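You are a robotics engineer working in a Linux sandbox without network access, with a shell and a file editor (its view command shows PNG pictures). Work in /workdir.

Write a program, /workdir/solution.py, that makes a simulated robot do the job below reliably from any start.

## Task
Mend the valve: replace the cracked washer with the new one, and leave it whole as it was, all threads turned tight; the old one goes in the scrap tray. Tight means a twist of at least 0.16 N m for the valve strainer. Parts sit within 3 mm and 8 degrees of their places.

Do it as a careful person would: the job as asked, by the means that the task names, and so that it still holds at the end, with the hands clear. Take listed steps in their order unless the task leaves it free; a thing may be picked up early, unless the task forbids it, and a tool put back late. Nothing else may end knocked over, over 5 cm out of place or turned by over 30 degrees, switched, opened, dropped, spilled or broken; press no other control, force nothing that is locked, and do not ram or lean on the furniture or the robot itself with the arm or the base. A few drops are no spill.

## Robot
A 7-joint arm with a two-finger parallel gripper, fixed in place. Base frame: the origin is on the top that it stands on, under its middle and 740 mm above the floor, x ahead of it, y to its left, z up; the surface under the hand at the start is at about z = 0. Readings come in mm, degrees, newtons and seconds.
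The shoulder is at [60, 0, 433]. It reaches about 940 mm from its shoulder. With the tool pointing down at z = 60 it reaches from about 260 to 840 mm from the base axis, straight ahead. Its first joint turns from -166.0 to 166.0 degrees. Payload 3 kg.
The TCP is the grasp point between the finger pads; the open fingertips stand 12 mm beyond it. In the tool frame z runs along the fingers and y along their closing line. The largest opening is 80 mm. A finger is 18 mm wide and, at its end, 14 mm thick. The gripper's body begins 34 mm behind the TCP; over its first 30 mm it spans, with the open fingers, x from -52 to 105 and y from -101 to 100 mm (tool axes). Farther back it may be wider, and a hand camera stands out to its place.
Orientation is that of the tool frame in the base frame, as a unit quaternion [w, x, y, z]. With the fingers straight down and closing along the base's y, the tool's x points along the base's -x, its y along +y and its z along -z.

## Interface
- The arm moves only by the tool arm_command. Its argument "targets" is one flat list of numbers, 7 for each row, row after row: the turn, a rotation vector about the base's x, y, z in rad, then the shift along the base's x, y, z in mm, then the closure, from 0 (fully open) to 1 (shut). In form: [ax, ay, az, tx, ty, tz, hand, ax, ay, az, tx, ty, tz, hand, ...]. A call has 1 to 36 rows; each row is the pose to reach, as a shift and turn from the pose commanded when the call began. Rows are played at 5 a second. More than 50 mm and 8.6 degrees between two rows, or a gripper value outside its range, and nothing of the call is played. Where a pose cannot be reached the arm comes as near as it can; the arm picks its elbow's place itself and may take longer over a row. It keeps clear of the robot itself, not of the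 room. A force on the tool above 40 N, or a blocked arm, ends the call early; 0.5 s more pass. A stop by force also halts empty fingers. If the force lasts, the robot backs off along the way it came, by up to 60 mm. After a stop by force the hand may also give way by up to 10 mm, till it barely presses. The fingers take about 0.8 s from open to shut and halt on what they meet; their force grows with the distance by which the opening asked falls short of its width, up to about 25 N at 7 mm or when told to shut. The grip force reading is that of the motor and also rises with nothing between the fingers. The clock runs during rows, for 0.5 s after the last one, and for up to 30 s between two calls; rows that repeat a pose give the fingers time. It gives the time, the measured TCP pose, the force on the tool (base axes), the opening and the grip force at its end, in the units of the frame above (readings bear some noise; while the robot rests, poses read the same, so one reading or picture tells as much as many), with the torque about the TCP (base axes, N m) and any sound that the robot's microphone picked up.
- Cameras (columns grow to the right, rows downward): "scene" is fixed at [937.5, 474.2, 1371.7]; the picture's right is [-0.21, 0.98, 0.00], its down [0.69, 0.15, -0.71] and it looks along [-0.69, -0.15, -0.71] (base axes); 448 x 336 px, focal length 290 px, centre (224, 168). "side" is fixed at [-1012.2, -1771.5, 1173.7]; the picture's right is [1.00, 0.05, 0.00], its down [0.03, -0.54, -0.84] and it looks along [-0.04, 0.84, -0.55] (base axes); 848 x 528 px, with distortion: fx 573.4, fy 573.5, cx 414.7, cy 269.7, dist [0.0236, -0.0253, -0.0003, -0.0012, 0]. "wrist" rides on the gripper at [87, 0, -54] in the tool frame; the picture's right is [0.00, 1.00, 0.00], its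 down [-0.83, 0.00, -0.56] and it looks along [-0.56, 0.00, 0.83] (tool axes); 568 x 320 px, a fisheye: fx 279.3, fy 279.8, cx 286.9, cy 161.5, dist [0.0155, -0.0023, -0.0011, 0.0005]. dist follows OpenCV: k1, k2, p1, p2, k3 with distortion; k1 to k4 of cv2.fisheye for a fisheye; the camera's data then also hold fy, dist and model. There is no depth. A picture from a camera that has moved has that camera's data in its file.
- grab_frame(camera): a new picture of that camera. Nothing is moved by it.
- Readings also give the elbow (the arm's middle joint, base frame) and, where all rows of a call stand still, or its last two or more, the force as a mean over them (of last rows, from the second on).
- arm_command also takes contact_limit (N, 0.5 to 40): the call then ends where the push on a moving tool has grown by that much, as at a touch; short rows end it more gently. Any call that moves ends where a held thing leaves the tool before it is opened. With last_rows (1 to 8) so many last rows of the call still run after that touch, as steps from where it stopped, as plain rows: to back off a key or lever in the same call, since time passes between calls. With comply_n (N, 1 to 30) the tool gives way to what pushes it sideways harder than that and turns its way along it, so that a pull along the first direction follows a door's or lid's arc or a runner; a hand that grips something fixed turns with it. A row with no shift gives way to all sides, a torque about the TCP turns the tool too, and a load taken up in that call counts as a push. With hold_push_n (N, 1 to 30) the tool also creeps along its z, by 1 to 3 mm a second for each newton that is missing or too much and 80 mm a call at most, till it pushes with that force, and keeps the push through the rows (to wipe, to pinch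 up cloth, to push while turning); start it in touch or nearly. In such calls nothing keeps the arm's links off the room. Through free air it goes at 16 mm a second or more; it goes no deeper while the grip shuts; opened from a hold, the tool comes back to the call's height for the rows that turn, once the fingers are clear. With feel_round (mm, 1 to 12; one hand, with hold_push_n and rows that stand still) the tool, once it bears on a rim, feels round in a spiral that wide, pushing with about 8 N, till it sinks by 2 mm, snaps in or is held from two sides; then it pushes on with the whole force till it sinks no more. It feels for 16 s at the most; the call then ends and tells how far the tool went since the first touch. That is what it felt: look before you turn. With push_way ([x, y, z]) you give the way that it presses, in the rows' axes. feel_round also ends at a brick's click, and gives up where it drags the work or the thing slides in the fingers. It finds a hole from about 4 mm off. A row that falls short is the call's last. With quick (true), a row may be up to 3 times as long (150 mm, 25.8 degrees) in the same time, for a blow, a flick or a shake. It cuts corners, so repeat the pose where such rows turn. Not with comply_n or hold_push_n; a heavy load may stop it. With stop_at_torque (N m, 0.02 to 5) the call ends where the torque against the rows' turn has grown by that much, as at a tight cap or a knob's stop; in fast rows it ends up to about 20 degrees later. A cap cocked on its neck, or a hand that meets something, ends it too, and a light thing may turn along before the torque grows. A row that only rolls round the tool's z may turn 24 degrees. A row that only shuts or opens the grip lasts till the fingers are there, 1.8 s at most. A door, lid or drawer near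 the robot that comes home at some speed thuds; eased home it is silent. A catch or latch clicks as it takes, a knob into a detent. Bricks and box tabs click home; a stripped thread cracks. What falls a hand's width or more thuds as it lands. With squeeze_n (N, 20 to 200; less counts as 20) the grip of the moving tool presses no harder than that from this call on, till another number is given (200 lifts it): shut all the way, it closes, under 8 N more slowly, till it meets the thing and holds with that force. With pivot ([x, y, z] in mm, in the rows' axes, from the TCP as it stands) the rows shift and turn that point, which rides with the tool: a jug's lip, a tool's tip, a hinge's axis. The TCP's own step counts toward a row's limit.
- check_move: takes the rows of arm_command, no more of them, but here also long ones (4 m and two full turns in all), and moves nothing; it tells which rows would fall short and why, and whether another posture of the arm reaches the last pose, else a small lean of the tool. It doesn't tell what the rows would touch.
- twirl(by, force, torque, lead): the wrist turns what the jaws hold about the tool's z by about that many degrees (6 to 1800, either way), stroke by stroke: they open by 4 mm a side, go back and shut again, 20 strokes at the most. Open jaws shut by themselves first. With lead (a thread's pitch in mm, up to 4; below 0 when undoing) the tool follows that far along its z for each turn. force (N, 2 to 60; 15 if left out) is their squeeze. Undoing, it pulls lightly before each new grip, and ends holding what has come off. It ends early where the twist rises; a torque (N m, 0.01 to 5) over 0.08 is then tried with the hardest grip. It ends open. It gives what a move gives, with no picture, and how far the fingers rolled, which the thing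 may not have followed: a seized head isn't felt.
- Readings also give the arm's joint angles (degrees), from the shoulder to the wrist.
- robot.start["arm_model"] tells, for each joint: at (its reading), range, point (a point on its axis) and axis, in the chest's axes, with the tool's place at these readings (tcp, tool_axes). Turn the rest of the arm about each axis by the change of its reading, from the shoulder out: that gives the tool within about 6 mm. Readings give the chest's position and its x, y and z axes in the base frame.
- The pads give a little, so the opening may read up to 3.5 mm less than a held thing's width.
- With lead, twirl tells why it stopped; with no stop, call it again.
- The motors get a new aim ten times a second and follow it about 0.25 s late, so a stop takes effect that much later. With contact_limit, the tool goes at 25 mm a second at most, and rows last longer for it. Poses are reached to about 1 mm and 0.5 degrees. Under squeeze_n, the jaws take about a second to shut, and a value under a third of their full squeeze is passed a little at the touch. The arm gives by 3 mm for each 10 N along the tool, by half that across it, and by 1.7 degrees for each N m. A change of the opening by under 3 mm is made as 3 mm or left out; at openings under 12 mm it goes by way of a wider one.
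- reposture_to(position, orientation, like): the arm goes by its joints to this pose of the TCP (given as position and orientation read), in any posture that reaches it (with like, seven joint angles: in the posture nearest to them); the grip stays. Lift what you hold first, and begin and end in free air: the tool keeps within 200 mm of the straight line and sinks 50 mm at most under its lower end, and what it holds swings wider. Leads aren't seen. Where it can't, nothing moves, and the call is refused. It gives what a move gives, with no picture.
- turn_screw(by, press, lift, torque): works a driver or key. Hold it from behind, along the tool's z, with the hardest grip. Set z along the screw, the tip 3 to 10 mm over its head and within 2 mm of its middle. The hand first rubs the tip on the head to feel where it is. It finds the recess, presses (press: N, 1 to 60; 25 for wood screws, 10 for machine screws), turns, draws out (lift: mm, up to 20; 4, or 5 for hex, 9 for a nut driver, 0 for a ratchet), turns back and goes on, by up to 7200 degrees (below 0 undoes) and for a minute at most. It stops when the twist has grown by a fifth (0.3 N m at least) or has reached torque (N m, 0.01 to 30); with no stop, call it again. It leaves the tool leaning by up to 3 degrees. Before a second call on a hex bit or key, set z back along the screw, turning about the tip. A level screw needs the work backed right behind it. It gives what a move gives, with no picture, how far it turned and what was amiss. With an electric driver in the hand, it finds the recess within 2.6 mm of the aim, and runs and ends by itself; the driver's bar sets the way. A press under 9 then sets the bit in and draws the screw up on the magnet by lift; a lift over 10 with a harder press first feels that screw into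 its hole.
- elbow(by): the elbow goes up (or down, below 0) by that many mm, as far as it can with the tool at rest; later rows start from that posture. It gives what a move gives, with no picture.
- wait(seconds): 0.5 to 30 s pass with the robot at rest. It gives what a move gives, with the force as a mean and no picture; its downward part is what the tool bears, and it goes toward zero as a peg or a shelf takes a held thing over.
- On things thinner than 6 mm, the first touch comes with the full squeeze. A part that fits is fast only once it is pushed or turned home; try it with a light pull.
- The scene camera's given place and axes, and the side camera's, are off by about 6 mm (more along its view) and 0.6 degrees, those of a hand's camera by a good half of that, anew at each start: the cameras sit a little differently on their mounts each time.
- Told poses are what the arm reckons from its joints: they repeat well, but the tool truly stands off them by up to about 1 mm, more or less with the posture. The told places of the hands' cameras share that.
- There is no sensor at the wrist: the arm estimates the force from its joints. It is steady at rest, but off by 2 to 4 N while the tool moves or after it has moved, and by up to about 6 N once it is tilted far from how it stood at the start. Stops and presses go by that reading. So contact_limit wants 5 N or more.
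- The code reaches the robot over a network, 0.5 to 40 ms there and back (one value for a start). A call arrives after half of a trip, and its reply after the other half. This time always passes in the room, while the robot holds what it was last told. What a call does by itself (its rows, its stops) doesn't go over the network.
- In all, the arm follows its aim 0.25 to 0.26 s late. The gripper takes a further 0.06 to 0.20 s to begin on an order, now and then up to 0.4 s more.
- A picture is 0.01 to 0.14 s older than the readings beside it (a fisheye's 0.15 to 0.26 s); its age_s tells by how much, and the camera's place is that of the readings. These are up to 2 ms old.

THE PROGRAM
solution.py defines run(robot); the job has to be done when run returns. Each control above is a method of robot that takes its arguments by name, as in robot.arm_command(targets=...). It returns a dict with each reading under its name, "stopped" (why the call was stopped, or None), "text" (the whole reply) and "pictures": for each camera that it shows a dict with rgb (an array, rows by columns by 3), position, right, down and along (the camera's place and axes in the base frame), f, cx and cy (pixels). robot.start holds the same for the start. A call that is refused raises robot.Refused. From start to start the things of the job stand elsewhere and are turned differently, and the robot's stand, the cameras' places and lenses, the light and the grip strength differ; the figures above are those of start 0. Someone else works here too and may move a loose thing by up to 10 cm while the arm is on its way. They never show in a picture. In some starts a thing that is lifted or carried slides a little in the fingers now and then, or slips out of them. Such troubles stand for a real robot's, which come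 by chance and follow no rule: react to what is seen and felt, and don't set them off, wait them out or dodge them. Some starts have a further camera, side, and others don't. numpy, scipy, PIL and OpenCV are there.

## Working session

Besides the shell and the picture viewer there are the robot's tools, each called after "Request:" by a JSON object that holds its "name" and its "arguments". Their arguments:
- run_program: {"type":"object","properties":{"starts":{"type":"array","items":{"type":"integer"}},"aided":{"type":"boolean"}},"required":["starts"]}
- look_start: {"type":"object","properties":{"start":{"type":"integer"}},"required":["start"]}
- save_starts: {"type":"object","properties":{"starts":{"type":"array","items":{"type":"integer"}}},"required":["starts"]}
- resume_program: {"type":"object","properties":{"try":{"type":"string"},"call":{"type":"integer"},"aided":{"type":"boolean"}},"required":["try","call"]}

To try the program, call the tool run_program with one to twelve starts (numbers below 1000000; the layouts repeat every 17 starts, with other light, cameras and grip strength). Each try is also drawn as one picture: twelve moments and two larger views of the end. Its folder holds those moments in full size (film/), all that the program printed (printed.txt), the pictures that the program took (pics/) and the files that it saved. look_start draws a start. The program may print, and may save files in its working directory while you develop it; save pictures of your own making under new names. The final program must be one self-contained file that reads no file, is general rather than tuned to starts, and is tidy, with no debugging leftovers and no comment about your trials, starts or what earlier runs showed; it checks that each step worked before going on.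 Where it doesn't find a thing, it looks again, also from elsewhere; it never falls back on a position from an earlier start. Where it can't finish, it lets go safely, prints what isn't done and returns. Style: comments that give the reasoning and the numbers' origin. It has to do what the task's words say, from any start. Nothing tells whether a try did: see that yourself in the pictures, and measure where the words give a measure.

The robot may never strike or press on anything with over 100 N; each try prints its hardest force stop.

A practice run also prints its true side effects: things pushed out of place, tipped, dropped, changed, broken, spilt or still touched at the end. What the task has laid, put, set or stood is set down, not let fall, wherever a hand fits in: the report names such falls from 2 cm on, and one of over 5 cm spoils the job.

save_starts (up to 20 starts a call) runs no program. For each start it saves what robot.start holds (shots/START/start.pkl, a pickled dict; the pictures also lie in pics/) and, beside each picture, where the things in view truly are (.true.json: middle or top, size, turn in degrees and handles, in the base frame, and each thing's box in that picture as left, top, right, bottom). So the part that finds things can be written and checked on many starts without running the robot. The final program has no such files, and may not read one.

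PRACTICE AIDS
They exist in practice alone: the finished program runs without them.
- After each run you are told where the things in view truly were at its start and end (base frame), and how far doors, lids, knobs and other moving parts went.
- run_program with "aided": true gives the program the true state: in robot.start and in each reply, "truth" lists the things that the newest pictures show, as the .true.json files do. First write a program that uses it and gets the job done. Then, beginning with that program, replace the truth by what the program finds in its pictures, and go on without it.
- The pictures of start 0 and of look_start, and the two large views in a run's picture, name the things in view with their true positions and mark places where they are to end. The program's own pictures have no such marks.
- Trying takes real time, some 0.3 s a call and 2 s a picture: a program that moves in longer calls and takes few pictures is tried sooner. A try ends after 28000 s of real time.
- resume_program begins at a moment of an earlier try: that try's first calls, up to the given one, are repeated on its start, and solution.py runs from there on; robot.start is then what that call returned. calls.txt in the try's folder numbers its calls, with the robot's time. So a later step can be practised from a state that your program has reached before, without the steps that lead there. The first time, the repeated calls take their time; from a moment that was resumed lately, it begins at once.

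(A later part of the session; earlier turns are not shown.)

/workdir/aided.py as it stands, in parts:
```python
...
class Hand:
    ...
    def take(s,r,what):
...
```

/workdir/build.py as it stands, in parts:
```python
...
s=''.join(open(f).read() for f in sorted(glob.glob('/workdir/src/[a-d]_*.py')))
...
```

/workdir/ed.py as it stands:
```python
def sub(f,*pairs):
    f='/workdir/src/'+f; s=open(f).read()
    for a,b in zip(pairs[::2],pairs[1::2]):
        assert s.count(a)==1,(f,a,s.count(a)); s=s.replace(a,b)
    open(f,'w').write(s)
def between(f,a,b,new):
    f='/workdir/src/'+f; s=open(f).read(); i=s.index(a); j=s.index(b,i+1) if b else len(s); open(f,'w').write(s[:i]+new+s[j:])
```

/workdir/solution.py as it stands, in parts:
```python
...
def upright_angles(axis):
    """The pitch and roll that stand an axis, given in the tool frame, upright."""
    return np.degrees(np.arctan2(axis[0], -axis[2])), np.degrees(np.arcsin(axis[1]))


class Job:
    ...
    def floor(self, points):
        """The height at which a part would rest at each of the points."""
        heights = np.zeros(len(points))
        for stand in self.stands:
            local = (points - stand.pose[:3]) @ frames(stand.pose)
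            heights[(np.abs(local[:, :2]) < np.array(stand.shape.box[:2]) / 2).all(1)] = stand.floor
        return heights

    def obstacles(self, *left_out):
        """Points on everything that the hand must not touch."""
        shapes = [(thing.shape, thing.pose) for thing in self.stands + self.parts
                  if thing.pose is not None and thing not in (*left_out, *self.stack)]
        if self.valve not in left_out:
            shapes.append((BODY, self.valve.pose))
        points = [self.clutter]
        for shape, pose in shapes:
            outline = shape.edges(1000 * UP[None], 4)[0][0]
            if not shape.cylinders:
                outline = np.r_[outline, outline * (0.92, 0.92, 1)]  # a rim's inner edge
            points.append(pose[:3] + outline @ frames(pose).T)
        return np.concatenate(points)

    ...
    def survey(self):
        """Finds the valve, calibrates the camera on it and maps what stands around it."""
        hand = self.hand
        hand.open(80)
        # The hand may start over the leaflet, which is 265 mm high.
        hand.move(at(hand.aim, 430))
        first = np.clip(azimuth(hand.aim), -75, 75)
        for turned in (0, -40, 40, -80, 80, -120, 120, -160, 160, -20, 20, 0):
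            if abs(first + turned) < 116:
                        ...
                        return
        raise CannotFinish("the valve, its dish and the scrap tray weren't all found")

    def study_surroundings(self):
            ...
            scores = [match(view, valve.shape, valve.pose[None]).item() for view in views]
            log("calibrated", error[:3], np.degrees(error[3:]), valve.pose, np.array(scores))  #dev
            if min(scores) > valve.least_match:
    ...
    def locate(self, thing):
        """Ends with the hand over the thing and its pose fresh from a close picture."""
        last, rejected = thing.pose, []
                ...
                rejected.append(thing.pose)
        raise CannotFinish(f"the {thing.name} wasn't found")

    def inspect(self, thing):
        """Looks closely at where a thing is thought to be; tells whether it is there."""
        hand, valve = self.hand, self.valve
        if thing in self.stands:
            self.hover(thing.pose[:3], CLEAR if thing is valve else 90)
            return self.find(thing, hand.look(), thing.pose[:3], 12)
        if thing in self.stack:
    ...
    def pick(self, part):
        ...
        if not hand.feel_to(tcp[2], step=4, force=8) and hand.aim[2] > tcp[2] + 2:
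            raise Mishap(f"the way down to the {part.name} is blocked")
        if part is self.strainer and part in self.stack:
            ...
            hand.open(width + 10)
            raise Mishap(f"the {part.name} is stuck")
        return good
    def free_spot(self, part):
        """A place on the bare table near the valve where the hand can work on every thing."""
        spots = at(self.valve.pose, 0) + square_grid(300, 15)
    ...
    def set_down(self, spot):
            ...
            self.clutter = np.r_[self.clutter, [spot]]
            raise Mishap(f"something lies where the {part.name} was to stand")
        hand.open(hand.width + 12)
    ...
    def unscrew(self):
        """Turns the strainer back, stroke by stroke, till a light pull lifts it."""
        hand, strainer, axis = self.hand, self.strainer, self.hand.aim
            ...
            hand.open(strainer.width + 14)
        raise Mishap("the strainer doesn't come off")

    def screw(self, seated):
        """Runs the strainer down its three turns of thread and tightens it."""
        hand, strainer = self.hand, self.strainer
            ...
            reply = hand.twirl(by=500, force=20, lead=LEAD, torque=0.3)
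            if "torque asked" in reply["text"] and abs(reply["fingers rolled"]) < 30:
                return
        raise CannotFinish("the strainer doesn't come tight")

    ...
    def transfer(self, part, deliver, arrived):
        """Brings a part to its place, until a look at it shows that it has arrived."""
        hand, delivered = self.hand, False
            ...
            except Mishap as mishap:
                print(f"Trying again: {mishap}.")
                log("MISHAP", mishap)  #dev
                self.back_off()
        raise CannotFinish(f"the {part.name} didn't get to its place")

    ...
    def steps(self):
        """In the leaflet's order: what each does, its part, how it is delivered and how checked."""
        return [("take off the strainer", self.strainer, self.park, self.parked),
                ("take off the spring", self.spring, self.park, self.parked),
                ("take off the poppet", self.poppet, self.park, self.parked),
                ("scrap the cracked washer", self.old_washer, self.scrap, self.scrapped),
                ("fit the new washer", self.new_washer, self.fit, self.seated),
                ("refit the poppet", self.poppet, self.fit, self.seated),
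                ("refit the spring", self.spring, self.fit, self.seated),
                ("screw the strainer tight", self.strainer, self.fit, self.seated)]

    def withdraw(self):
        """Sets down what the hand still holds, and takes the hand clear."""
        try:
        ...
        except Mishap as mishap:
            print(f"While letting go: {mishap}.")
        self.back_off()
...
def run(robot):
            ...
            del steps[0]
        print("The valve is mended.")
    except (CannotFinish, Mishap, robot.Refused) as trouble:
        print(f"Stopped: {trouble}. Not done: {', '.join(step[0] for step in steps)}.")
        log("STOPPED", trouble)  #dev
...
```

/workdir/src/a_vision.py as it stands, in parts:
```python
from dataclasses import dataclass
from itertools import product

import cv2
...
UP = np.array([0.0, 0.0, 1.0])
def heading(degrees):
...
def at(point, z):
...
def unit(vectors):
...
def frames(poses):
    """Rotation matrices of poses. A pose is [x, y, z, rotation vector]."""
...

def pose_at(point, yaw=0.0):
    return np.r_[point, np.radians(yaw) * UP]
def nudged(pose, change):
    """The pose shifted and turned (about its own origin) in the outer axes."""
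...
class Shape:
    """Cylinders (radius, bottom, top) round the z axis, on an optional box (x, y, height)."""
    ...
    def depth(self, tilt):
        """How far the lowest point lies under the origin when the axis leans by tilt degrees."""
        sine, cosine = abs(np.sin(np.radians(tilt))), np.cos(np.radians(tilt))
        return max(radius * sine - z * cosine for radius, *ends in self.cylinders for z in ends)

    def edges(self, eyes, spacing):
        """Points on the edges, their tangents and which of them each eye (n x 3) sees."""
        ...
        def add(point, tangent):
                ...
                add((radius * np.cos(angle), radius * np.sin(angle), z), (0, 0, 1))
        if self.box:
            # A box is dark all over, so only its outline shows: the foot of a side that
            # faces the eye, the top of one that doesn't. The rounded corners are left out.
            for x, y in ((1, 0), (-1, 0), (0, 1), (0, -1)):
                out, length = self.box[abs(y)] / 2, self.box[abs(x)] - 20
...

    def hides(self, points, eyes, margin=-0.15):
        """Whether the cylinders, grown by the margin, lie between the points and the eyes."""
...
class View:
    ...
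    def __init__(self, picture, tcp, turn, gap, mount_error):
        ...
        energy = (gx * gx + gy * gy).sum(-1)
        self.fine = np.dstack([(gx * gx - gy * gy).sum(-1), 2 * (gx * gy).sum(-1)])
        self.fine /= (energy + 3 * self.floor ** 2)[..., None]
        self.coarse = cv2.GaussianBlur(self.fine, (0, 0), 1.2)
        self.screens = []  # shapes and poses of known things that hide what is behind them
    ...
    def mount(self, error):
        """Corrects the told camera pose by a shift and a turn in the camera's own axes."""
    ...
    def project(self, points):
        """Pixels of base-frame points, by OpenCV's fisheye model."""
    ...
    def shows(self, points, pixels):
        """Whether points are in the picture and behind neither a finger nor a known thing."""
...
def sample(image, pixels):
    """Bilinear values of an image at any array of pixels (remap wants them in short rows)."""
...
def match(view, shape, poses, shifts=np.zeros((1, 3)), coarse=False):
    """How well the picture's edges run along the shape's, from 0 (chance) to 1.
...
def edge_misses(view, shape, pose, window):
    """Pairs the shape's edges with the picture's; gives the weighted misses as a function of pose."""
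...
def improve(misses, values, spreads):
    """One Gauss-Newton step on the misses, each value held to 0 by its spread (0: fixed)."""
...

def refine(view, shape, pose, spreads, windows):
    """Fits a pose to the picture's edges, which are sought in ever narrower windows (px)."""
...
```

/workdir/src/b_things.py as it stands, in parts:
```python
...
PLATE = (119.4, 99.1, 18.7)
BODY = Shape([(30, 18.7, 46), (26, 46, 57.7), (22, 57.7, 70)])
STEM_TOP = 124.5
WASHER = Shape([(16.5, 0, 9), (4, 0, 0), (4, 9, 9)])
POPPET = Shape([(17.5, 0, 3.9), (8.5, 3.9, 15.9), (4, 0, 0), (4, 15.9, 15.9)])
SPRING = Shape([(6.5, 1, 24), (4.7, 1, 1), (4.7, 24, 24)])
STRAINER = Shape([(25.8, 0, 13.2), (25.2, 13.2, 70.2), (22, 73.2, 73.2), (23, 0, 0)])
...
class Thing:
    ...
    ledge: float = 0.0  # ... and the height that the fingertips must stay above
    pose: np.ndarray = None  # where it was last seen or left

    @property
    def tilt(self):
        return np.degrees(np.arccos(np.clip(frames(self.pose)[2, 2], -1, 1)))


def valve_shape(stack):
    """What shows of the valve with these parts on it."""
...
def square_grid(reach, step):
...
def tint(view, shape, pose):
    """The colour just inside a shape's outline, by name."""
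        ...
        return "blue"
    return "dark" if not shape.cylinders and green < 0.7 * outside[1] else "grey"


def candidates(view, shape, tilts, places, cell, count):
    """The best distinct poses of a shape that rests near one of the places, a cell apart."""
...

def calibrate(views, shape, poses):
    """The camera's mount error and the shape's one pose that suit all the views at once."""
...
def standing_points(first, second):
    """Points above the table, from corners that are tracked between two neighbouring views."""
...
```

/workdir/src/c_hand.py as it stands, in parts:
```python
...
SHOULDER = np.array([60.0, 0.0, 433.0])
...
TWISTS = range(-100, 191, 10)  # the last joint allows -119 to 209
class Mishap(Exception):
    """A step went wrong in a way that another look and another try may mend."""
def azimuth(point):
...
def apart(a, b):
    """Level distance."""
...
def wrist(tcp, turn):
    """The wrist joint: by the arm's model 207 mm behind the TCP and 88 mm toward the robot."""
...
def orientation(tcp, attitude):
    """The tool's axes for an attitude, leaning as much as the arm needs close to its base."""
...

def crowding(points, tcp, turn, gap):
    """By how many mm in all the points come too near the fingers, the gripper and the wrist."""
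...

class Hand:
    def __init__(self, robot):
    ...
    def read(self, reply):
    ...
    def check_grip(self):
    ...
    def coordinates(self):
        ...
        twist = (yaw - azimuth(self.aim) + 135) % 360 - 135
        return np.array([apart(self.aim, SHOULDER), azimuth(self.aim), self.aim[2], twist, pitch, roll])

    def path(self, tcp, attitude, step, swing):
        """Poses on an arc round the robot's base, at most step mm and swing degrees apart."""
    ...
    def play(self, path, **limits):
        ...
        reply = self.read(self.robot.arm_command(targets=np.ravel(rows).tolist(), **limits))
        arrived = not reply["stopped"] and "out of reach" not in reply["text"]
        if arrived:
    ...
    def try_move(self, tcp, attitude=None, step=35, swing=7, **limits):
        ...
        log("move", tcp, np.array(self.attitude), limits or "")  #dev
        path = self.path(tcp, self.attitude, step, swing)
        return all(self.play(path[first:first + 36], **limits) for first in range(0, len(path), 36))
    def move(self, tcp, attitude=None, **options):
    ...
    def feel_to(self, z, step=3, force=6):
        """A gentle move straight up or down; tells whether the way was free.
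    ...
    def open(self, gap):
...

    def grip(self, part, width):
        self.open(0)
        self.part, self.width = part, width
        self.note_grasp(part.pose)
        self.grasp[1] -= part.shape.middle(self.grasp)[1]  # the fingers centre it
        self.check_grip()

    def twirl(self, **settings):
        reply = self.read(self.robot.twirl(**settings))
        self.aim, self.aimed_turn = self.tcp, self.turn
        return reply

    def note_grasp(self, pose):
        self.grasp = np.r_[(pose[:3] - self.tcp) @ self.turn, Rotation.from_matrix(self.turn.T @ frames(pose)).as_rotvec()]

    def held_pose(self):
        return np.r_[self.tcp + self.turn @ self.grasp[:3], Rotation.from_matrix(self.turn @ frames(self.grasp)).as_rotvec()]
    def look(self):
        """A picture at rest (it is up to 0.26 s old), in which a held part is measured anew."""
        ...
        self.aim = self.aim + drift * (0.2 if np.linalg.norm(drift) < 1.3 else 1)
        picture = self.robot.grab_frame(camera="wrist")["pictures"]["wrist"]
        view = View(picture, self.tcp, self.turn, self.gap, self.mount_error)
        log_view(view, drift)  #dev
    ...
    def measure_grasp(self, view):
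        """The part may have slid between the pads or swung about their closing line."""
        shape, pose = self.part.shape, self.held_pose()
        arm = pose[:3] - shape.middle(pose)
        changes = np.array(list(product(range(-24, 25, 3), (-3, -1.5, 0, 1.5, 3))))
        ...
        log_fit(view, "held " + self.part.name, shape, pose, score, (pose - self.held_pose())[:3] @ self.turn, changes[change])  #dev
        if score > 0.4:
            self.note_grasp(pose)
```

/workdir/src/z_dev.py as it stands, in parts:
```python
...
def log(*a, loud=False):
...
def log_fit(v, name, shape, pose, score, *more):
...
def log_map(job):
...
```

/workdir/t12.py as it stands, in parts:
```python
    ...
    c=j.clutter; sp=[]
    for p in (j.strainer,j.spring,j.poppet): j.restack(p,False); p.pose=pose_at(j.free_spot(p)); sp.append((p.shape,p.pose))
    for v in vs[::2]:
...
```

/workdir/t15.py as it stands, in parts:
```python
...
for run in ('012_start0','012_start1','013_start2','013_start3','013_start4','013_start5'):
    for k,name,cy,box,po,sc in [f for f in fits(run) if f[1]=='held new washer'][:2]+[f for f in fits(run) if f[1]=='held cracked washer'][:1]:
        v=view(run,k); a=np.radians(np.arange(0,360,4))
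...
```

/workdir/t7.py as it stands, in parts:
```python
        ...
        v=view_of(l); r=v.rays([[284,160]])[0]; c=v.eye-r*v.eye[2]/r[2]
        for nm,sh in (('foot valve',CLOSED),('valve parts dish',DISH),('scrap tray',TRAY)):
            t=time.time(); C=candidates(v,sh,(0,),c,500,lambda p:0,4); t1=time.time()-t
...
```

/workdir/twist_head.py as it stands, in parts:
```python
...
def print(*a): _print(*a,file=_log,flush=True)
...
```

```bash
cd /workdir && cp -r src src_v1 && python - <<'E'
from ed import *
between('a_vision.py','def refine(',None,'''def refine(views, shape, pose, spreads, windows):
    """Fits a pose to the pictures' edges, which are sought in ever narrower windows (px)."""
    change = np.zeros(6)
    for window in windows:
        parts = [edge_misses(view, shape, nudged(pose, change), window) for view in views]
        change = improve(lambda tried: np.concatenate([part(nudged(pose, tried)) for part in parts]),
                         change, np.array(spreads, float))
    return nudged(pose, change)
''')
sub('a_vision.py','from itertools import product\n','from heapq import heapify, heappop, heappush\nfrom itertools import product\n',
'''def pose_at(''','''def tilt_of(pose):
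    """The angle between a pose's z axis and the vertical."""
    return np.degrees(np.arccos(np.clip(frames(pose)[2, 2], -1, 1)))


def pose_at(''',
'''    def hides(self''','''    def cloud(self, pose):
        """Points 4 mm apart on the edges, for keeping clear of them."""
        points = self.edges(1000 * UP[None], 4)[0][0]
        if not self.cylinders:
            points = np.r_[points, points * (0.92, 0.92, 1)]  # the inner edge of a 5 mm rim
        return pose[:3] + points @ frames(pose).T

    def hides(self''',
'''        self.fine = np.dstack([(gx * gx - gy * gy).sum(-1), 2 * (gx * gy).sum(-1)])
        self.fine /= (energy + 3 * self.floor ** 2)[..., None]
''','''        self.strength = energy / (energy + 3 * self.floor ** 2)
        self.fine = np.dstack([(gx * gx - gy * gy).sum(-1), 2 * (gx * gy).sum(-1)])
        self.fine /= (energy + 3 * self.floor ** 2)[..., None]
''')
sub('b_things.py','''    pose: np.ndarray = None  # where it was last seen or left

    @property
    def tilt(self):
        return np.degrees(np.arccos(np.clip(frames(self.pose)[2, 2], -1, 1)))
''','''    play: float = 0.9  # how far off the stem's axis it still goes on
    pose: np.ndarray = None  # where it was last seen or left
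    placed: bool = True  # false from a grip until it has been set down

    @property
    def middle(self):
        return self.shape.middle(self.pose)
''',
'''    return "dark" if not shape.cylinders and green < 0.7 * outside[1] else "grey"
''','''    if shape is SPRING:
        # Its outline is faint, but unlike a shadow it is full of edges.
        return "coiled" if sample(view.strength, (middle + pixels[seen]) / 2).mean() > 0.5 else "grey"
    return "dark" if not shape.cylinders and green < 0.7 * outside[1] else "grey"
''')
between('b_things.py','def candidates(','def calibrate(','''def candidates(view, shape, tilt, places, cell, count):
    """The best distinct poses of a shape that rests at a tilt near one of the places, a cell apart."""
    places = places[view.shows(places, view.project(places))] + shape.depth(tilt) * UP
    shifts, scores, poses = square_grid(0.4 * cell, 0.2 * cell), [], []
    yaws = range(0, 180, 8) if shape.box else range(0, 360, 12 if tilt > 45 else 30) if tilt % 180 else (0,)
    for yaw in yaws if len(places) else ():
        turn = Rotation.from_euler("ZY", [yaw, tilt], degrees=True).as_rotvec()
        tried = np.c_[places, np.tile(turn, (len(places), 1))]
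        score = match(view, shape, tried, shifts, coarse=True)
        tried[:, :3] += shifts[score.argmax(1)]
        scores.extend(score.max(1))
        poses.extend(tried)
    return distinct(shape, [poses[index] for index in np.argsort(scores)[::-1][:400]], shape.size / 6, count)


def distinct(shape, poses, distance, count):
    """The first few of the poses whose middles lie that far apart."""
    kept = []
    for pose in poses:
        if len(kept) < count and all(np.linalg.norm(shape.middle(pose) - shape.middle(other)) > distance for other in kept):
            kept.append(pose)
    return kept


def settle(views, shape, pose, leaning=False):
    """The exact pose near a rough one, and its match in all the views."""
    pixel = np.linalg.norm(views[-1].eye - pose[:3]) / views[-1].picture["f"]
    shifts = square_grid(4 * pixel, pixel)
    best = sum(match(view, shape, pose[None], shifts) for view in views).argmax()
    pose = nudged(pose, pose_at(shifts[best]))
    if shape.box:
        pose = refine(views, shape, pose, [3, 3, 1, 0, 0, 0.1], (6, 5, 4, 3, 2, 1.5))
    elif leaning:
        pose = refine(views, shape, pose, [4, 4, 3, 0.2, 0.2, 0.2], (6, 5, 4, 3, 2, 1.5))
    else:
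        pose = refine(views, shape, pose, [2, 2, 0.5, 0.01, 0.01, 0.1], (3, 2, 1.5, 1.5))
    scores = np.maximum([match(view, shape, pose[None]).item() for view in views], 0)
    # The freer fit suits any picture a little better, which is taken off again.
    return scores.prod() ** (1 / len(views)) - 0.06 * leaning, pose


''')
sub('a_vision.py','''        return max(radius * sine - z * cosine for radius, *ends in self.cylinders for z in ends)
''','''        if self.box:
            return 0.0
        return max(radius * sine - z * cosine for radius, *ends in self.cylinders for z in ends)
''')

# ---- hand
between('c_hand.py','def crowding(','class Hand','''def polar(tcp, attitude):
    return np.r_[apart(tcp, SHOULDER), azimuth(tcp), tcp[2], attitude]


def arc(start, end, step, swing):
    """Poses between two polar ones, round the robot's base, at most step mm and swing degrees apart."""
    count = 1
    while True:
        between = np.linspace(start, end, count + 1)
        points = [at(SHOULDER + row[0] * heading(row[1]), row[2]) for row in between]
        turns = Rotation.from_matrix([orientation(point, row[3:]) for point, row in zip(points, between)])
        excess = max(np.linalg.norm(np.diff(points, axis=0), axis=1).max() / step,
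                     np.degrees((turns[1:] * turns[:-1].inv()).magnitude().max()) / swing)
        if excess <= 1:
            return list(zip(points, turns.as_matrix()))[1:]
        count = int(count * excess) + 1


def crowding(points, tcp, turn, gap):
    """How near the hand comes to the points and the table: 0 is well clear, 12 means a touch."""
    local = (points - tcp) @ turn
    local[:, 1] = np.abs(local[:, 1])
    boxes = (((-9, gap / 2, -34), (9, gap / 2 + 14, 12), 2),  # a finger
             ((-11, gap / 2, -34), (11, gap / 2 + 28, -8), 2),  # its wider root
             ((-52, 0, -130), (52, 101, -34), 12),  # the gripper's body
             ((0, 0, -130), (110, 55, -34), 12),  # the camera
             ((-55, 0, -260), (55, 55, -130), 20))  # the arm's last link
    total = max(0, 90 - np.linalg.norm(points - wrist(tcp, turn), axis=1).min(initial=90))
    for low, high, margin in boxes:
        total += (1 - np.maximum(low - local, local - high).max(1).min(initial=margin) / margin) * 12
        if margin > 2:
            lowest = tcp[2] + np.minimum(turn[2] * (low[0], -high[1], low[2]), turn[2] * high).sum()
            total += 6 * max(0, 5 - lowest)
    return total


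''')
between('c_hand.py','    def path(self','        arrived = not','''    def rows(self, path):
        return [float(value) for point, turn in path for value in
                (*Rotation.from_matrix(turn @ self.aimed_turn.T).as_rotvec(), *(point - self.aim), self.closure)]

    def reaches(self, legs):
        stops = [self.coordinates()] + [polar(*leg) for leg in legs]
        path = [pose for start, end in zip(stops, stops[1:]) for pose in arc(start, end, 120, 25)]
        return "would fall short" not in self.robot.check_move(targets=self.rows(path))["text"]

    def play(self, path, **limits):
        """One call along the poses; tells whether it ran to its end."""
        reply = self.read(self.robot.arm_command(targets=self.rows(path), **limits))
''')
sub('c_hand.py','''        return np.array([apart(self.aim, SHOULDER), azimuth(self.aim), self.aim[2], twist, pitch, roll])
''','''        return polar(self.aim, (twist, pitch, roll))
''','self.path(tcp, self.attitude, step, swing)','arc(self.coordinates(), polar(tcp, self.attitude), step, swing)')
between('c_hand.py','    def grip(self','    def twirl','''    def grip(self, part, width):
        self.open(0)
        self.part, self.width, part.placed = part, width, False
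        middle, axis = (part.middle - self.tcp) @ self.turn, frames(part.pose)[:, 2] @ self.turn
        # The pads centre the part and turn it square to themselves.
        middle[1] = 0
        axis = unit(axis * ((1, 0, 1) if abs(axis[1]) < 0.7 else (0, 1, 0.01)))
        # A washer or a spring is the same either way up: its top is the end nearer the camera.
        if 180 not in part.tilts and axis @ (0.26, 0, -0.97) < 0:
            axis = -axis
        across = unit(np.cross((0, 1, 0), axis))
        turn = Rotation.from_matrix(np.c_[across, np.cross(axis, across), axis])
        self.grasp = np.r_[middle - part.shape.height / 2 * axis, turn.as_rotvec()]
        self.check_grip()

''')
between('c_hand.py','    def note_grasp','    def held_pose','')
sub('c_hand.py','''        shape, pose = self.part.shape, self.held_pose()
''','''        # The rubber washer is squashed to the opening plus the 1.1 mm that the pads give; taken
        # as round, it would seem up to 4 mm farther from the camera.
        shape = Shape(self.part.shape.cylinders, squash=min((self.gap + 1.1) / self.width, 1))
        pose = self.held_pose()
''','refine(view, shape','refine([view], shape','''        if score > 0.4:
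            self.note_grasp(pose)
''','''        if score > 0.3:
            turn = Rotation.from_matrix(self.turn.T @ frames(pose))
            self.grasp = np.r_[(pose[:3] - self.tcp) @ self.turn, turn.as_rotvec()]
''')
E
cat > src/d_job.py <<'E'


# ---------------------------------------------------------------------------------------------
# The job.

CLEAR = 148  # what travels at this height passes over the valve, the tallest thing of the job
LEAD = 2  # the strainer's thread rises by this much a turn
LEANING = 20  # a tilt to start from for a part that leans on something


class CannotFinish(Exception):
    pass


@dataclass
class Option:
    """A pose that the hand might take."""
    cost: float
    tcp: np.ndarray
    attitude: tuple
    gap: float
    width: float = 0.0  # of the part between the fingers


def upright_angles(axis):
    """The pitch and roll that stand an axis, given in the tool frame, upright."""
    return np.degrees(np.arctan2(axis[0], -axis[2])), np.degrees(np.arcsin(np.clip(axis[1], -1, 1)))


def sight_blocked(points, target, tcp, turn):
    """Whether some of the points stand above the camera's line of sight to a target."""
    line = tcp + turn @ (87, 0, -54) - target
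    share = (points - target)[:, :2] @ line[:2] / (line[:2] @ line[:2])
    off = points - target - share[:, None] * line
    return ((share > 0) & (share < 1) & (np.hypot(off[:, 0], off[:, 1]) < 15) & (off[:, 2] > 0)).any()


class Job:
    def __init__(self, robot):
        self.hand = Hand(robot)
        self.old_washer = Thing("cracked washer", WASHER, "grey", 0.45, tilts=(0, 90), seat=75.6, hold=6.5, width=33, ledge=1.5)
        self.new_washer = Thing("new washer", WASHER, "red", 0.45, tilts=(0, 90), seat=75.6, hold=6.5, width=33, ledge=1.5)
        self.poppet = Thing("poppet", POPPET, "brass", 0.45, tilts=(0, 127, 180), seat=84.7, hold=12.5, width=17, ledge=5.6)
        self.spring = Thing("spring", SPRING, "coiled", 0.3, tilts=(0, 90), seat=100.6, hold=18, width=13.5, ledge=6, play=2.2)
        self.strainer = Thing("strainer", STRAINER, "grey", 0.4, tilts=(0, 90, 180), seat=57.7, hold=55, width=52)
        self.stack = [self.old_washer, self.poppet, self.spring, self.strainer]
        self.parts = [*self.stack, self.new_washer]
        self.valve = Thing("valve", valve_shape(self.stack), "any", 0.48, floor=PLATE[2])
        self.dish = Thing("dish", Shape(box=(140, 130, 10)), "blue", 0.55, floor=4)
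        self.tray = Thing("scrap tray", Shape(box=(110, 110, 25)), "dark", 0.45, floor=4)
        self.stands = [self.valve, self.dish, self.tray]
        self.clutter = np.zeros((0, 3))  # points on other things, and where the table isn't bare
        self.table = np.zeros((0, 3))  # points where it is bare or bears the things of the job
        self.failed_grasps = []
        self.tight = False

    # What is where.

    def floor(self, points):
        """The height at which a part would rest at each of the points."""
        heights = np.zeros(len(points))
        for stand in self.stands:
            heights[stand.covers(points)] = stand.floor
        return heights

    def obstacles(self, *left_out):
        """Points on everything that the hand must not touch."""
        left_out = (*left_out, *self.stack, self.hand.part)
        clouds = [thing.shape.cloud(thing.pose) for thing in self.stands + self.parts if thing not in left_out]
        if self.valve not in left_out:
            clouds.append(BODY.cloud(self.valve.pose))
        return np.concatenate([self.clutter, *clouds])

    def obstacles_over(self, point, *left_out):
        """Those that matter to a hand at a point. On its axis, the valve is what it works on."""
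        points = self.obstacles(*left_out, apart(point, self.valve.pose) < 8 and self.valve)
        return points[points[:, 2] > max(point[2] - 1, 1)]

    def on_valve(self, part):
        return bool(apart(part.pose, self.valve.pose) < 8 and part.pose[2] > part.seat - 3)

    def restack(self, part, on_valve):
        self.stack = [other for other in self.stack if other is not part] + [part] * on_valve
        self.valve.shape = valve_shape(self.stack)

    def look_for(self, thing):
        view = self.hand.look()
        view.screens = [(part.shape, part.pose) for part in self.parts if part not in (thing, *self.stack)]
        return view

    def rough_poses(self, thing, view, tilt, centre, reach):
        cell = 12 * np.linalg.norm(view.eye - centre) / view.picture["f"]
        places, poses = at(centre, 0) + square_grid(reach, cell), []
        if thing in self.parts:
            places = places[cdist(places, self.table).min(1) < 30]
            places[:, 2] = self.floor(places)
            if apart(self.valve.pose, centre) < reach and tilt <= LEANING:
                # It may be on its seat, or have stuck anywhere up the stem.
                column = self.valve.pose[:3] + np.arange(thing.seat, STEM_TOP)[:, None] * UP
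                poses = [pose_at(column[0]), *candidates(view, thing.shape, tilt, column, 2 + tilt, 1)]
        return poses + candidates(view, thing.shape, tilt, places, cell, 2 + int(reach / 25))

    def sightings(self, thing, views, centre, reach):
        """The poses within reach of a point at which the views show a thing, the best first."""
        found = []
        for tilt in thing.tilts + (LEANING,) * (thing in self.parts):
            if tilt == LEANING and any(score > thing.least_match + 0.12 for score, _ in found):
                break
            for pose in [pose for view in views for pose in self.rough_poses(thing, view, tilt, centre, reach)]:
                score, pose = settle(views, thing.shape, pose, tilt == LEANING)
                log_try(views, thing, pose, score, centre)  #dev
                if score > thing.least_match and thing.tint in ("any", *(tint(view, thing.shape, pose) for view in views)):
                    found.append((score, pose))
        if thing is self.tray:  # the valve's plate is as dark and nearly as large
            found = [fit for fit in found if apart(fit[1], self.valve.pose) > 60]
        log_tries(found)  #dev
        return distinct(thing.shape, [pose for _, pose in sorted(found, key=lambda fit: -fit[0])], thing.shape.size, 3)

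    def find(self, thing, views, centre, reach):
        """Notes the best such pose, and tells whether there is one."""
        poses = self.sightings(thing, views, centre, reach)
        if poses:
            thing.pose = poses[0]
        return bool(poses)

    def survey(self):
        """Finds the valve, calibrates the camera on it and maps what stands around it."""
        hand = self.hand
        hand.open(80)
        first = np.clip(azimuth(hand.aim), -75, 75)
        for turned in (0, -40, 40, -80, 80, -120, 120, -160, 160, -20, 20, -60, 60, 0):
            if abs(first + turned) > 115:
                continue
            try:
                # The hand may be beside the leaflet, which is 265 mm high.
                hand.move(at(hand.aim, 430))
                hand.move(at(SHOULDER + 370 * heading(first + turned), 450), (0, 12, 0))
                if self.find(self.valve, [hand.look()], at(SHOULDER + 480 * heading(first + turned), 0), 350):
                    pairs = self.look_around()
                    self.calibrate_camera()
                    self.map_table(pairs)
                    return
            except Mishap as mishap:
                print(f"Looking again: {mishap}.")
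        raise CannotFinish("the valve, its dish and the scrap tray weren't all found")

    def look_around(self):
        """Three pairs of views from high above the valve; the two of a pair are 44 mm apart."""
        hand, centre = self.hand, self.valve.pose[:3]
        views = []
        for twist, side in product((-70, 50, 170), (-90, 90)):
            hand.move(at(centre + 22 * heading(azimuth(centre) + twist + side), 420), (twist, 8, 0))
            views.append(hand.look())
        return list(zip(views[::2], views[1::2]))

    def calibrate_camera(self):
        """The camera is some 3 mm off its told place, far more than the parts' play on the stem."""
        hand, valve = self.hand, self.valve
        views, poses = [], []
        for twist, height in ((170, 320), (170, 200), (50, 200), (-70, 200), (30, 160)):
            hand.move(at(valve.pose, height), (twist, 0, 0))
            views.append(hand.look())
            if not self.find(valve, views[-1:], valve.pose[:3], 30):
                raise Mishap("the valve isn't where it seemed to be")
            poses.append(valve.pose)
        error, valve.pose = calibrate(views, valve.shape, poses)
        scores = [match(view, valve.shape, valve.pose[None]).item() for view in views]
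        log("calibrated", error[:3], np.degrees(error[3:]), valve.pose, np.array(scores))  #dev
        if min(scores) < valve.least_match:
            raise Mishap("the views of the valve don't agree")
        hand.mount_error = error

    def map_table(self, pairs):
        views, centre = sum(pairs, ()), self.valve.pose[:3]
        for view in views:
            view.mount(self.hand.mount_error)
        for stand in (self.dish, self.tray):
            # Pictures on the leaflet look alike, but don't keep their place from view to view.
            poses = np.array([pose for view in views[::2] for pose in self.sightings(stand, [view], centre, 330)])
            if not len(poses):
                raise Mishap(f"the {stand.name} doesn't show")
            stand.pose = poses[np.argmax(sum(match(view, stand.shape, poses, coarse=True) for view in views))]
        self.new_washer.pose = pose_at(at(self.dish.pose, self.dish.floor))
        # The table is bare where it has the hue that is commonest round the valve. Shadows change
        # the hue little and take up to two thirds of the light.
        cells = centre + square_grid(420, 15)
        seen = np.array([view.shows(cells, view.project(cells)) for view in views])
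        colours = np.log([sample(view.smooth, view.project(cells)) + 3 for view in views])
        colours -= np.median(colours[seen & (apart(cells, centre) < 250)], 0)
        bare = (seen & (np.ptp(colours, axis=-1) < 0.28) & (colours.mean(-1) > -1.1)).sum(0) > 0.5 * seen.sum(0)
        standing = np.concatenate([standing_points(*pair) for pair in pairs])
        for stand in self.stands:
            bare |= stand.covers(cells, 25)
            standing = standing[~stand.covers(standing, 25) | (standing[:, 2] > stand.shape.height + 20)]
        standing = standing[(cdist(standing, standing) < 20).sum(1) > 3]  # lone points are mistracked
        self.table, self.clutter = cells[bare], np.r_[standing, cells[~bare]]
        log_map(self)  #dev

    def locate(self, thing):
        """Ends with the hand over the thing and its pose fresh from a close picture."""
        last = thing.pose
        if self.inspect(thing):
            return
        # What is dropped or moved mostly stays within 200 mm; after that comes the next ring.
        ring = [last[:3] + 200 * heading(angle) for angle in range(0, 360, 60)]
        for centres, twists in (([last[:3]], (30, 170, -70)), (ring, (30,)), ([last[:3]], (110, -20)), (ring, (170,))):
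            checked = []
            for centre, twist in product(centres, twists):
                for pose in self.scan(thing, centre, twist):
                    if all(apart(pose, other) > thing.shape.size for other in checked):
                        thing.pose = pose
                        checked.append(pose)
                        if self.inspect(thing):
                            return
        thing.pose = last
        raise CannotFinish(f"the {thing.name} wasn't found")

    def scan(self, thing, centre, twist):
        """Where a thing seems to be, seen from well above a point."""
        stop = SHOULDER + np.clip(apart(centre, SHOULDER), 300, 680) * heading(azimuth(centre))
        view = self.look_from([Option(0.02 * z, at(stop, z), (twist, 10, 0), 80) for z in (200, 260, 320, 400)], thing)
        # A stand that was moved has taken its parts along.
        for stand in [self.valve] * (thing in self.parts) + [self.dish] * (thing is self.new_washer):
            self.find(stand, [view], stand.pose[:3], 110)
        return self.sightings(thing, [view], at(centre, 0), 200)

    def look_from(self, options, thing):
        best = self.choose(options, self.obstacles())
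        self.travel(best.tcp, best.attitude)
        return self.look_for(thing)

    def viewpoints(self, thing, anew):
        """Places for a close look, 45 mm or more above a thing; anew: from another side."""
        hand, middle = self.hand, thing.middle
        points = self.obstacles_over(middle, thing)
        lowest = middle[2] + thing.shape.size / 2 + 45
        if thing in self.stands or apart(middle, self.valve.pose) < 8:
            lowest = self.travel_height()
        for twist, back, rise in product(TWISTS, (0, 40), (0, 45, 95, 160, 240)):
            if not anew or abs((twist - hand.attitude[0]) % 180 - 90) <= 40:
                tcp = at(middle - back * heading(azimuth(middle) + twist), lowest + rise)
                blocked = sight_blocked(points, middle, tcp, orientation(tcp, (twist, 0, 0)))
                yield Option(0.02 * abs(twist - 30) + 0.05 * (back + rise) + 8 * blocked, tcp, (twist, 0, 0), hand.gap)

    def inspect(self, thing):
        """Looks closely at where a thing is thought to be; tells whether it is there.

        One picture does for a thing that stands where it was put. Any other pose may be a shadow,
        a mirror image or still rolling, so two pictures from different sides have to agree on it.
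        """
        valve, views = self.valve, []
        if thing in self.stands:
            return self.find(thing, [self.look_from(self.viewpoints(thing, False), thing)], thing.pose[:3], 25)
        if thing in self.stack:
            thing.pose = pose_at(valve.pose[:3] + thing.seat * UP)
        for _ in range(4):
            expected = thing.middle
            views.append(self.look_from(self.viewpoints(thing, bool(views)), thing))
            if apart(expected, valve.pose) < 40:
                self.find(valve, views[-1:], valve.pose[:3], 25)
            if not self.find(thing, views[-2:], expected, 20 + thing.shape.size / 2):
                return False
            as_put = thing.placed and tilt_of(thing.pose) < 5 and np.linalg.norm(thing.middle - expected) < 4
            if as_put or len(views) > 1 and np.linalg.norm(thing.middle - expected) < 20:
                self.restack(thing, self.on_valve(thing))
                return True
        return False

    # Moving the hand.

    def travel_height(self):
        return CLEAR + max(12, self.hand.grasp[2] if self.hand.part else 0)

    def headroom(self, path, points):
        """By how much the poses have to be raised for the hand to clear the points."""
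        for rise in range(0, 300, 20):
            if all(crowding(points, tcp + rise * UP, turn, self.hand.gap) < 6 for tcp, turn in path):
                break
        return rise

    def route(self, tcp, attitude):
        """The legs to a pose: directly if it is close by, else over all that is on the way."""
        hand = self.hand
        if apart(tcp, hand.aim) < 10 and np.abs(np.subtract(attitude, hand.attitude)).max() < 12:
            return [(tcp, attitude)]
        z = max(self.travel_height(), hand.aim[2], tcp[2])
        level = arc(polar(at(hand.aim, z), hand.attitude), polar(at(tcp, z), attitude), 40, 15)
        z += self.headroom(level, self.obstacles())
        up, across = (at(hand.aim, z), hand.attitude), (at(tcp, z), attitude)
        return [up] * bool(z > hand.aim[2] + 5) + [across] * bool(z > tcp[2] + 5) + [(tcp, attitude)]

    def travel(self, tcp, attitude):
        for leg in self.route(tcp, attitude):
            self.hand.move(*leg)

    def choose(self, options, points):
        """The cheapest option that the arm reaches, with its crowding by the points counted in."""
        queue = [(option.cost, index, False, option) for index, option in enumerate(options)]
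        heapify(queue)
        out_of_reach = set()
        while queue:
            cost, index, complete, option = heappop(queue)
            if option.attitude in out_of_reach:
                continue
            if not complete:
                cost += crowding(points, option.tcp, orientation(option.tcp, option.attitude), option.gap)
                heappush(queue, (cost, index, True, option))
            elif self.hand.reaches(self.route(option.tcp, option.attitude)):
                log("plan", float(cost), float(option.cost), option.tcp, np.array(option.attitude), float(option.gap), len(out_of_reach))  #dev
                return option
            else:
                out_of_reach.add(option.attitude)
        raise Mishap("the arm doesn't reach there")

    # Moving things.

    def grasps(self, part):
        """The ways to take a part from where it is.

        A lying part is best taken with the hand leaning, so that leaning the other way stands it
        up. Where there is no room for that, it can be taken by its ends and brought into the open.
        """
        foot, axis, height, tilt = part.pose[:3], frames(part.pose)[:, 2], part.shape.height, tilt_of(part.pose)
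        cloud = part.shape.cloud(part.pose)
        ledge = max(cloud[:, 2].min() + 1.5, foot[2] + part.ledge if tilt < 45 else 0)
        if part in self.stack:
            cloud = np.r_[cloud, [self.valve.pose[:3] + STEM_TOP * UP]]
        hold, width = (height - part.hold, 2 * part.shape.cylinders[0][0]) if tilt > 110 else (part.hold, part.width)
        ways = [(foot + hold * axis, axis, width)]
        if 45 < tilt < 110:
            ways.append((part.middle, None, height + 1))
            if 180 not in part.tilts:
                ways.append((foot + (height - hold) * axis, -axis, width))
        failed = [attitude for middle, attitude in self.failed_grasps if np.linalg.norm(middle - part.middle) < 6]
        for twist, pitch in product(TWISTS, (0, -10, -20, -27, 10, 20, 30, 40, 50)):
            turn = orientation(part.middle, (twist, pitch, 0))
            sag = 9 * abs(turn[2, 0]) + (width / 2 + 19) * abs(turn[2, 1])  # of a fingertip's lowest corner
            repeats = sum(abs(twist - before[0]) < 25 and abs(pitch - before[1]) < 15 for before in failed)
            for contact, up, across in ways:
                standing, skew = upright_angles((axis if up is None else up) @ turn)
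                skew = 90 - abs(skew) if up is None else abs(skew)
                if skew > 25:
                    continue
                # Near the table the hand can lean from -20 to 45 degrees.
                cost = 50 if up is None else 0.6 * abs(standing - np.clip(standing, -20, 45))
                cost += 0.7 * skew + 0.3 * abs(pitch) + 0.02 * abs(twist - 30) + 10 * repeats
                for aside, shallow, room in product((0, -5, 5), (0, 3, 5.5), (10, 5)):
                    # The fingertips go as deep as the ledge and the palm, 34 mm back, let them.
                    tcp = contact - aside * turn[:, 0]
                    short = max(0, 12 + (tcp[2] - ledge - sag) / turn[2, 2], ((tcp - cloud) @ turn[:, 2]).max() - 32)
                    short += shallow
                    if short < 13.6:
                        extra = 0.6 * abs(aside) + shallow + 2.5 * max(0, short - 9) + 0.6 * (10 - room)
                        yield Option(cost + extra, tcp - short * turn[:, 2], (twist, pitch, 0), min(across + room, 80), across)

    def pick(self, part):
        """Takes up a part that has just been located."""
        hand = self.hand
        points = self.obstacles_over(at(part.middle, part.shape.cloud(part.pose)[:, 2].min() + 2), part)
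        grasp = self.choose(self.grasps(part), points)
        above = grasp.tcp + 30 * UP
        above += self.headroom([(above, orientation(above, grasp.attitude))], points) * UP
        hand.open(grasp.gap)
        self.travel(at(above, max(above[2], part.shape.cloud(part.pose)[:, 2].max() + 22)), grasp.attitude)
        self.failed_grasps.append((part.middle, grasp.attitude))
        if not hand.feel_to(grasp.tcp[2], step=4, force=8) and hand.aim[2] > grasp.tcp[2] + 2:
            raise Mishap(f"the way down to the {part.name} is blocked")
        if part is self.strainer and part in self.stack:
            self.unscrew()
        else:
            hand.grip(part, grasp.width)
        self.failed_grasps.pop()
        self.restack(part, False)
        # The valve weighs 22 N: a part that jams on the stem must not lift it.
        lift = max(CLEAR - part.pose[2], 20) if apart(part.middle, self.valve.pose) < 30 else 20
        if not hand.feel_to(hand.aim[2] + lift, step=5, force=10):
            hand.open(grasp.gap)
            raise Mishap(f"the {part.name} is stuck")

    def carrying(self, point, attitude):
        """The TCP that rests the held part on a point."""
        hand = self.hand
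        turn = orientation(point, attitude)
        tilt = np.degrees(np.arccos(np.clip((turn @ frames(hand.grasp))[2, 2], -1, 1)))
        return point + (hand.part.shape.depth(tilt) if tilt > 3 else 0) * UP - turn @ hand.grasp[:3]

    def standing_attitude(self, point):
        """The attitude that stands the held part on a point, as upright as there is room for."""
        hand = self.hand
        axis = frames(hand.grasp)[:, 2]
        pitch, roll = upright_angles(axis) if abs(axis[1]) < 0.5 else (0, 0)
        pitch, roll = np.clip(pitch, -45, 75), np.clip(roll, -8, 8) if abs(pitch) < 20 else 0
        liked = hand.attitude[0] if apart(point, hand.aim) < 60 else 30
        options = []
        for attitude in product(TWISTS, np.linspace(pitch, 0, 1 + int(abs(pitch) / 4)), [roll]):
            tilt = np.degrees(np.arccos(np.clip(orientation(point, attitude)[2] @ axis, -1, 1)))
            cost = 0.6 * tilt + 0.02 * abs(attitude[0] - liked)
            options.append(Option(cost, self.carrying(point, attitude), attitude, hand.gap + 12))
        return self.choose(options, self.obstacles_over(point + 3 * UP)).attitude

    def free_spot(self, part):
        """A place on the bare table near the valve where the hand can work on every thing."""
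        spots = self.table[(np.abs(apart(self.table, SHOULDER) - 470) < 130) & (self.floor(self.table) == 0)]
        points = self.obstacles()
        # The gripper's body reaches out 110 mm, from 45 mm over the table on. Level points mark
        # the table's edge among other things, over which a part that slips might roll.
        tall = (points[:, 2] > 40) | ((part.shape.height > 40) & (points[:, 2] > 5))
        room = np.where(tall, 125, np.where(points[:, 2] == 0, 110, 60))
        lack = (room - cdist(spots[:, :2], points[:, :2])).max(1)
        return spots[np.argmin(5 * np.maximum(lack, 0) + apart(spots, self.valve.pose))]

    def let_go(self):
        hand = self.hand
        hand.part.placed = True
        hand.open(min(hand.width + 12, 80))

    def set_down(self, spot):
        hand, part = self.hand, self.hand.part
        attitude = self.standing_attitude(spot)
        self.travel(self.carrying(spot + 28 * UP, attitude), attitude)
        hand.look()
        attitude = self.standing_attitude(spot)
        self.travel(self.carrying(spot + 15 * UP, attitude), attitude)
        z = self.carrying(spot, attitude)[2] - 0.5
        if not hand.feel_to(z) and hand.aim[2] > z + 7:
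            self.clutter = np.r_[self.clutter, [spot]]
            raise Mishap(f"something lies where the {part.name} was to stand")
        self.let_go()
        hand.move(hand.aim + 35 * UP, step=15)

    def park(self, part):
        self.set_down(self.free_spot(part))

    def scrap(self, part):
        self.locate(self.tray)
        self.set_down(at(self.tray.pose, self.tray.floor))

    def held_well(self, part):
        """Whether the grasp is fit for threading. Only the spring has play enough for a leaning hand."""
        pitch, roll = upright_angles(frames(self.hand.grasp)[:, 2])
        overlap = 12 - part.shape.cloud(self.hand.grasp)[:, 2].min()
        return overlap > 3 and abs(roll) < 8 and (-48 < pitch < 80 if part is self.spring else abs(pitch) < 15)

    def fit(self, part):
        """Threads the held part over the stem and leaves it on its seat, else parks it for a new grip."""
        hand = self.hand
        # After two tries by sight it feels around. The pictures are least sure along their view.
        for ahead, aside in ((0, 0), (0, 0), (1, 0), (-1, 0), (0, 1), (0, -1), (2, 0), (-2, 0)):
            if not self.held_well(part):
                break
            self.locate(self.valve)
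            if not self.held_well(part):
                break
            attitude = self.standing_attitude(self.valve.pose[:3] + part.seat * UP)
            forward = heading(azimuth(self.valve.pose) + attitude[0])
            axis = self.valve.pose[:3] + part.play * (ahead * forward + aside * np.cross(UP, forward))
            touch = self.carrying(axis + STEM_TOP * UP, attitude)
            seated = touch[2] - STEM_TOP + part.seat
            self.travel(touch + 7 * UP, attitude)
            if part is self.strainer:
                # Its thread takes it 6 mm over its seat; off centre it stands on the neck, 12 mm over.
                hand.feel_to(seated + 5)
                threaded = hand.aim[2] < seated + 8.5
            else:
                threaded = hand.feel_to(touch[2] - 6, step=1.5, force=5)
                if threaded:
                    # With the TCP 34 mm under the stem's top the palm would meet it.
                    hand.feel_to(max(seated + 0.3, axis[2] + STEM_TOP - 32.5), force=8)
            if threaded:
                self.let_go()
                self.restack(part, True)
                if part is self.strainer:
                    self.screw()
                hand.move(at(hand.aim, CLEAR + 12), step=15)
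                return
            log("MISS", part.name, loud=True)  #dev
            hand.feel_to(touch[2] + 8, step=5, force=10)
        self.park(part)

    def unscrew(self):
        """Turns the strainer back, stroke by stroke, till a light pull lifts it."""
        hand, strainer, axis = self.hand, self.strainer, self.hand.aim
        self.tight = False
        for _ in range(10):
            hand.move(at(axis, hand.aim[2]), (-50, 0, 0), swing=20)
            hand.grip(strainer, strainer.width)
            hand.move(hand.aim + LEAD * 210 / 360 * UP, (160, 0, 0))
            if strainer.pose[2] > strainer.seat + 5:
                start = hand.aim
                if hand.try_move(start + 12 * UP, step=2, contact_limit=8):
                    return
                hand.move(start)
            hand.open(strainer.width + 14)
        raise Mishap("the strainer doesn't come off")

    def screw(self):
        """Runs the strainer down its three turns of thread and tightens it."""
        hand, strainer = self.hand, self.strainer
        seated = self.valve.pose[:3] + (strainer.seat + strainer.hold) * UP
        # Long strokes stop short of the seat, since the loose valve would turn along at 0.5 N m.
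        for _ in range(4):
            hand.move(at(seated, hand.aim[2]), (150, 0, 0), swing=20 if hand.attitude[1:] == (0, 0) else 7)
            hand.grip(strainer, strainer.width)
            free = hand.try_move(hand.aim - LEAD * 220 / 360 * UP, (-70, 0, 0), stop_at_torque=0.35)
            self.let_go()
            if not free:
                break
        # 0.3 N m is the 0.16 asked for plus the reading's error. It is tight for sure once that
        # torque comes again without the fingers rolling any farther.
        for _ in range(6):
            hand.move(seated, (60, 0, 0))
            reply = hand.twirl(by=500, force=20, lead=LEAD, torque=0.3)
            if "torque asked" in reply["text"] and abs(reply["fingers rolled"]) < 30:
                self.tight = True
                return
        raise Mishap("the strainer doesn't come tight")

    # The steps.

    def transfer(self, part, deliver, arrived):
        """Brings a part to its place, until a look at it shows that it has arrived."""
        for _ in range(14):
            log("=====", part.name, deliver.__name__)  #dev
            try:
                if not self.hand.part:
                    self.locate(part)
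                    if arrived(part):
                        return
                    self.pick(part)
                deliver(part)
            except Mishap as mishap:
                print(f"Trying again: {mishap}.")
                log("MISHAP", mishap)  #dev
                self.back_off()
                if not self.hand.part and not part.placed:
                    self.note_fall(part)
        raise CannotFinish(f"the {part.name} didn't get to its place")

    def note_fall(self, part):
        """The first place to look for a part that slipped is straight below."""
        self.restack(part, False)
        below = at(part.middle, part.seat if self.on_valve(part) else self.floor(part.middle[None])[0])
        part.pose = pose_at(below)

    def back_off(self):
        hand = self.hand
        if not hand.part and hand.closure == 1:
            hand.open(min(max(hand.gap + 12, 30), 80))  # empty fingers may have shut on the stem
        hand.try_move(at(hand.aim, max(hand.aim[2] + 10, self.travel_height())), tuple(hand.coordinates()[3:]), step=15)

    def parked(self, part):
        return part not in self.stack and not self.floor(part.middle[None])[0]

    def scrapped(self, part):
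        # One that slipped into the tray is set down anew, unless the fingers can't get at it.
        tries = sum(np.linalg.norm(middle - part.middle) < 20 for middle, _ in self.failed_grasps)
        return self.tray.covers(part.middle[None], -8)[0] and (part.placed or tries >= 2)

    def seated(self, part):
        in_place = part in self.stack and abs(part.pose[2] - self.valve.pose[2] - part.seat) < 2 and tilt_of(part.pose) < 6
        return in_place and part.placed and (self.tight or part is not self.strainer)

    def steps(self):
        """In the leaflet's order: what each does, its part, how it is delivered and how checked."""
        return [("take off the strainer", self.strainer, self.park, self.parked),
                ("take off the spring", self.spring, self.park, self.parked),
                ("take off the poppet", self.poppet, self.park, self.parked),
                ("scrap the cracked washer", self.old_washer, self.scrap, self.scrapped),
                ("fit the new washer", self.new_washer, self.fit, self.seated),
                ("refit the poppet", self.poppet, self.fit, self.seated),
                ("refit the spring", self.spring, self.fit, self.seated),
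                ("screw the strainer tight", self.strainer, self.fit, self.seated)]

    def withdraw(self):
        """Sets down what the hand still holds, and takes the hand clear."""
        try:
            if self.hand.part:
                self.park(self.hand.part)
        except Mishap as mishap:
            print(f"While letting go: {mishap}.")
        self.back_off()
        self.hand.try_move(at(self.hand.aim, max(self.hand.aim[2], 300)))


def run(robot):
    job = Job(robot)
    steps = job.steps()
    try:
        job.survey()
        while steps:
            job.transfer(*steps[0][1:])
            del steps[0]
        print("The valve is mended.")
    except (CannotFinish, Mishap, robot.Refused) as trouble:
        print(f"Stopped: {trouble}. Not done: {', '.join(step[0] for step in steps)}.")
        log("STOPPED", trouble)  #dev
    job.withdraw()
E
python - <<'E'
from ed import *
sub('b_things.py','''        return self.shape.middle(self.pose)
''','''        return self.shape.middle(self.pose)

    def covers(self, points, margin=0):
        """Which of the points lie over its box."""
        local = (points - self.pose[:3]) @ frames(self.pose)
        return (np.abs(local[:, :2]) < np.array(self.shape.box[:2]) / 2 + margin).all(1)
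''')
sub('c_hand.py','''        picture = self.robot.grab_frame(camera="wrist")["pictures"]["wrist"]
''','''        picture = self.robot.grab_frame(camera="wrist")["pictures"]["wrist"]
''')
E
cat >> src/z_dev.py <<'E'
_tries = []
def log_try(views, thing, pose, score, centre):
    _tries.append((score, pose, views, thing, centre))
def log_tries(found):
    _tries.sort(key=lambda t: -t[0])
    best = max(found, key=lambda f: f[0])[1] if found else None
    for i, (score, pose, views, thing, centre) in enumerate(_tries):
        if i == 0 or pose is best:
            log_fit(views[-1], thing.name, thing.shape, pose, score, [tint(v, thing.shape, pose) for v in views], 'mid', thing.shape.middle(pose).round(1), 'OK' if pose is best else 'no')
    _tries.clear()
class _Spy:
    def __init__(s, r): s.r = r
    def __getattr__(s, k): return getattr(s.r, k)
    def grab_frame(s, **k):
        r = s.r.grab_frame(**k)
        if 'truth' in r:
            log('TRUTH', '; '.join(f"{t['name']} {t.get('centre')} {t.get('tilt')}" for t in r['truth'] if any(w in t['name'] for w in ('washer', 'spring', 'poppet', 'strainer'))))
        return r
_run = run
def run(robot): _run(_Spy(robot))
E
grep -n "fingers rolled\|torque asked" runs/013_start2/log.txt | cut -c1-400 | head -3; python build.py dev; sed -n 1,200p t12.py
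```

```text
616:   t 487.2 p [243.0, 483.0, 113.1] F [-0.6, -0.3, 0.4] Tz 0.04 gap 66.0 j [ 72  31  -2 132   4  17  65] ['fingers rolled: 156.0', 'strokes: 3', 'stopped: the twist at the wrist rose to the torque asked for']
619:   t 503.9 p [242.1, 482.4, 114.3] F [-1.0, 0.1, 0.5] Tz 0.1 gap 66.0 j [ 46  33  20 130 -31  21 -28] ['fingers rolled: 1.0', 'strokes: 2', 'stopped: the twist at the wrist rose to the torque asked for']
1269 lines
from dv import *
ims=[]
for run in sys.argv[1:]:
    c,ps,e=pickle.load(open(f'runs/{run}/map.pkl','rb'))
    vs=[view(run,n) for n in range(1,7)]
    j=Job.__new__(Job)
    class R: start=None
    Hand.__init__=lambda s,r:None
    j=Job(R); j.hand.mount_error=e; j.valve.pose=ps[0]; j.map_table([vs[0:2],vs[2:4],vs[4:]])
    c=j.clutter; sp=[]
    for p in (j.strainer,j.spring,j.poppet): j.restack(p,False); p.pose=pose_at(j.free_spot(p)); sp.append((p.shape,p.pose))
    for v in vs[::2]:
        im=draw(v,sp,1.15)
        for p in c:
            if v.shows(p,v.project(p)): cv2.circle(im,tuple((v.project(p)*1.15).astype(int)),1,(0,0,255) if p[2]>1 else (255,255,0),-1)
        ims.append(im)
grid(ims,3)
```

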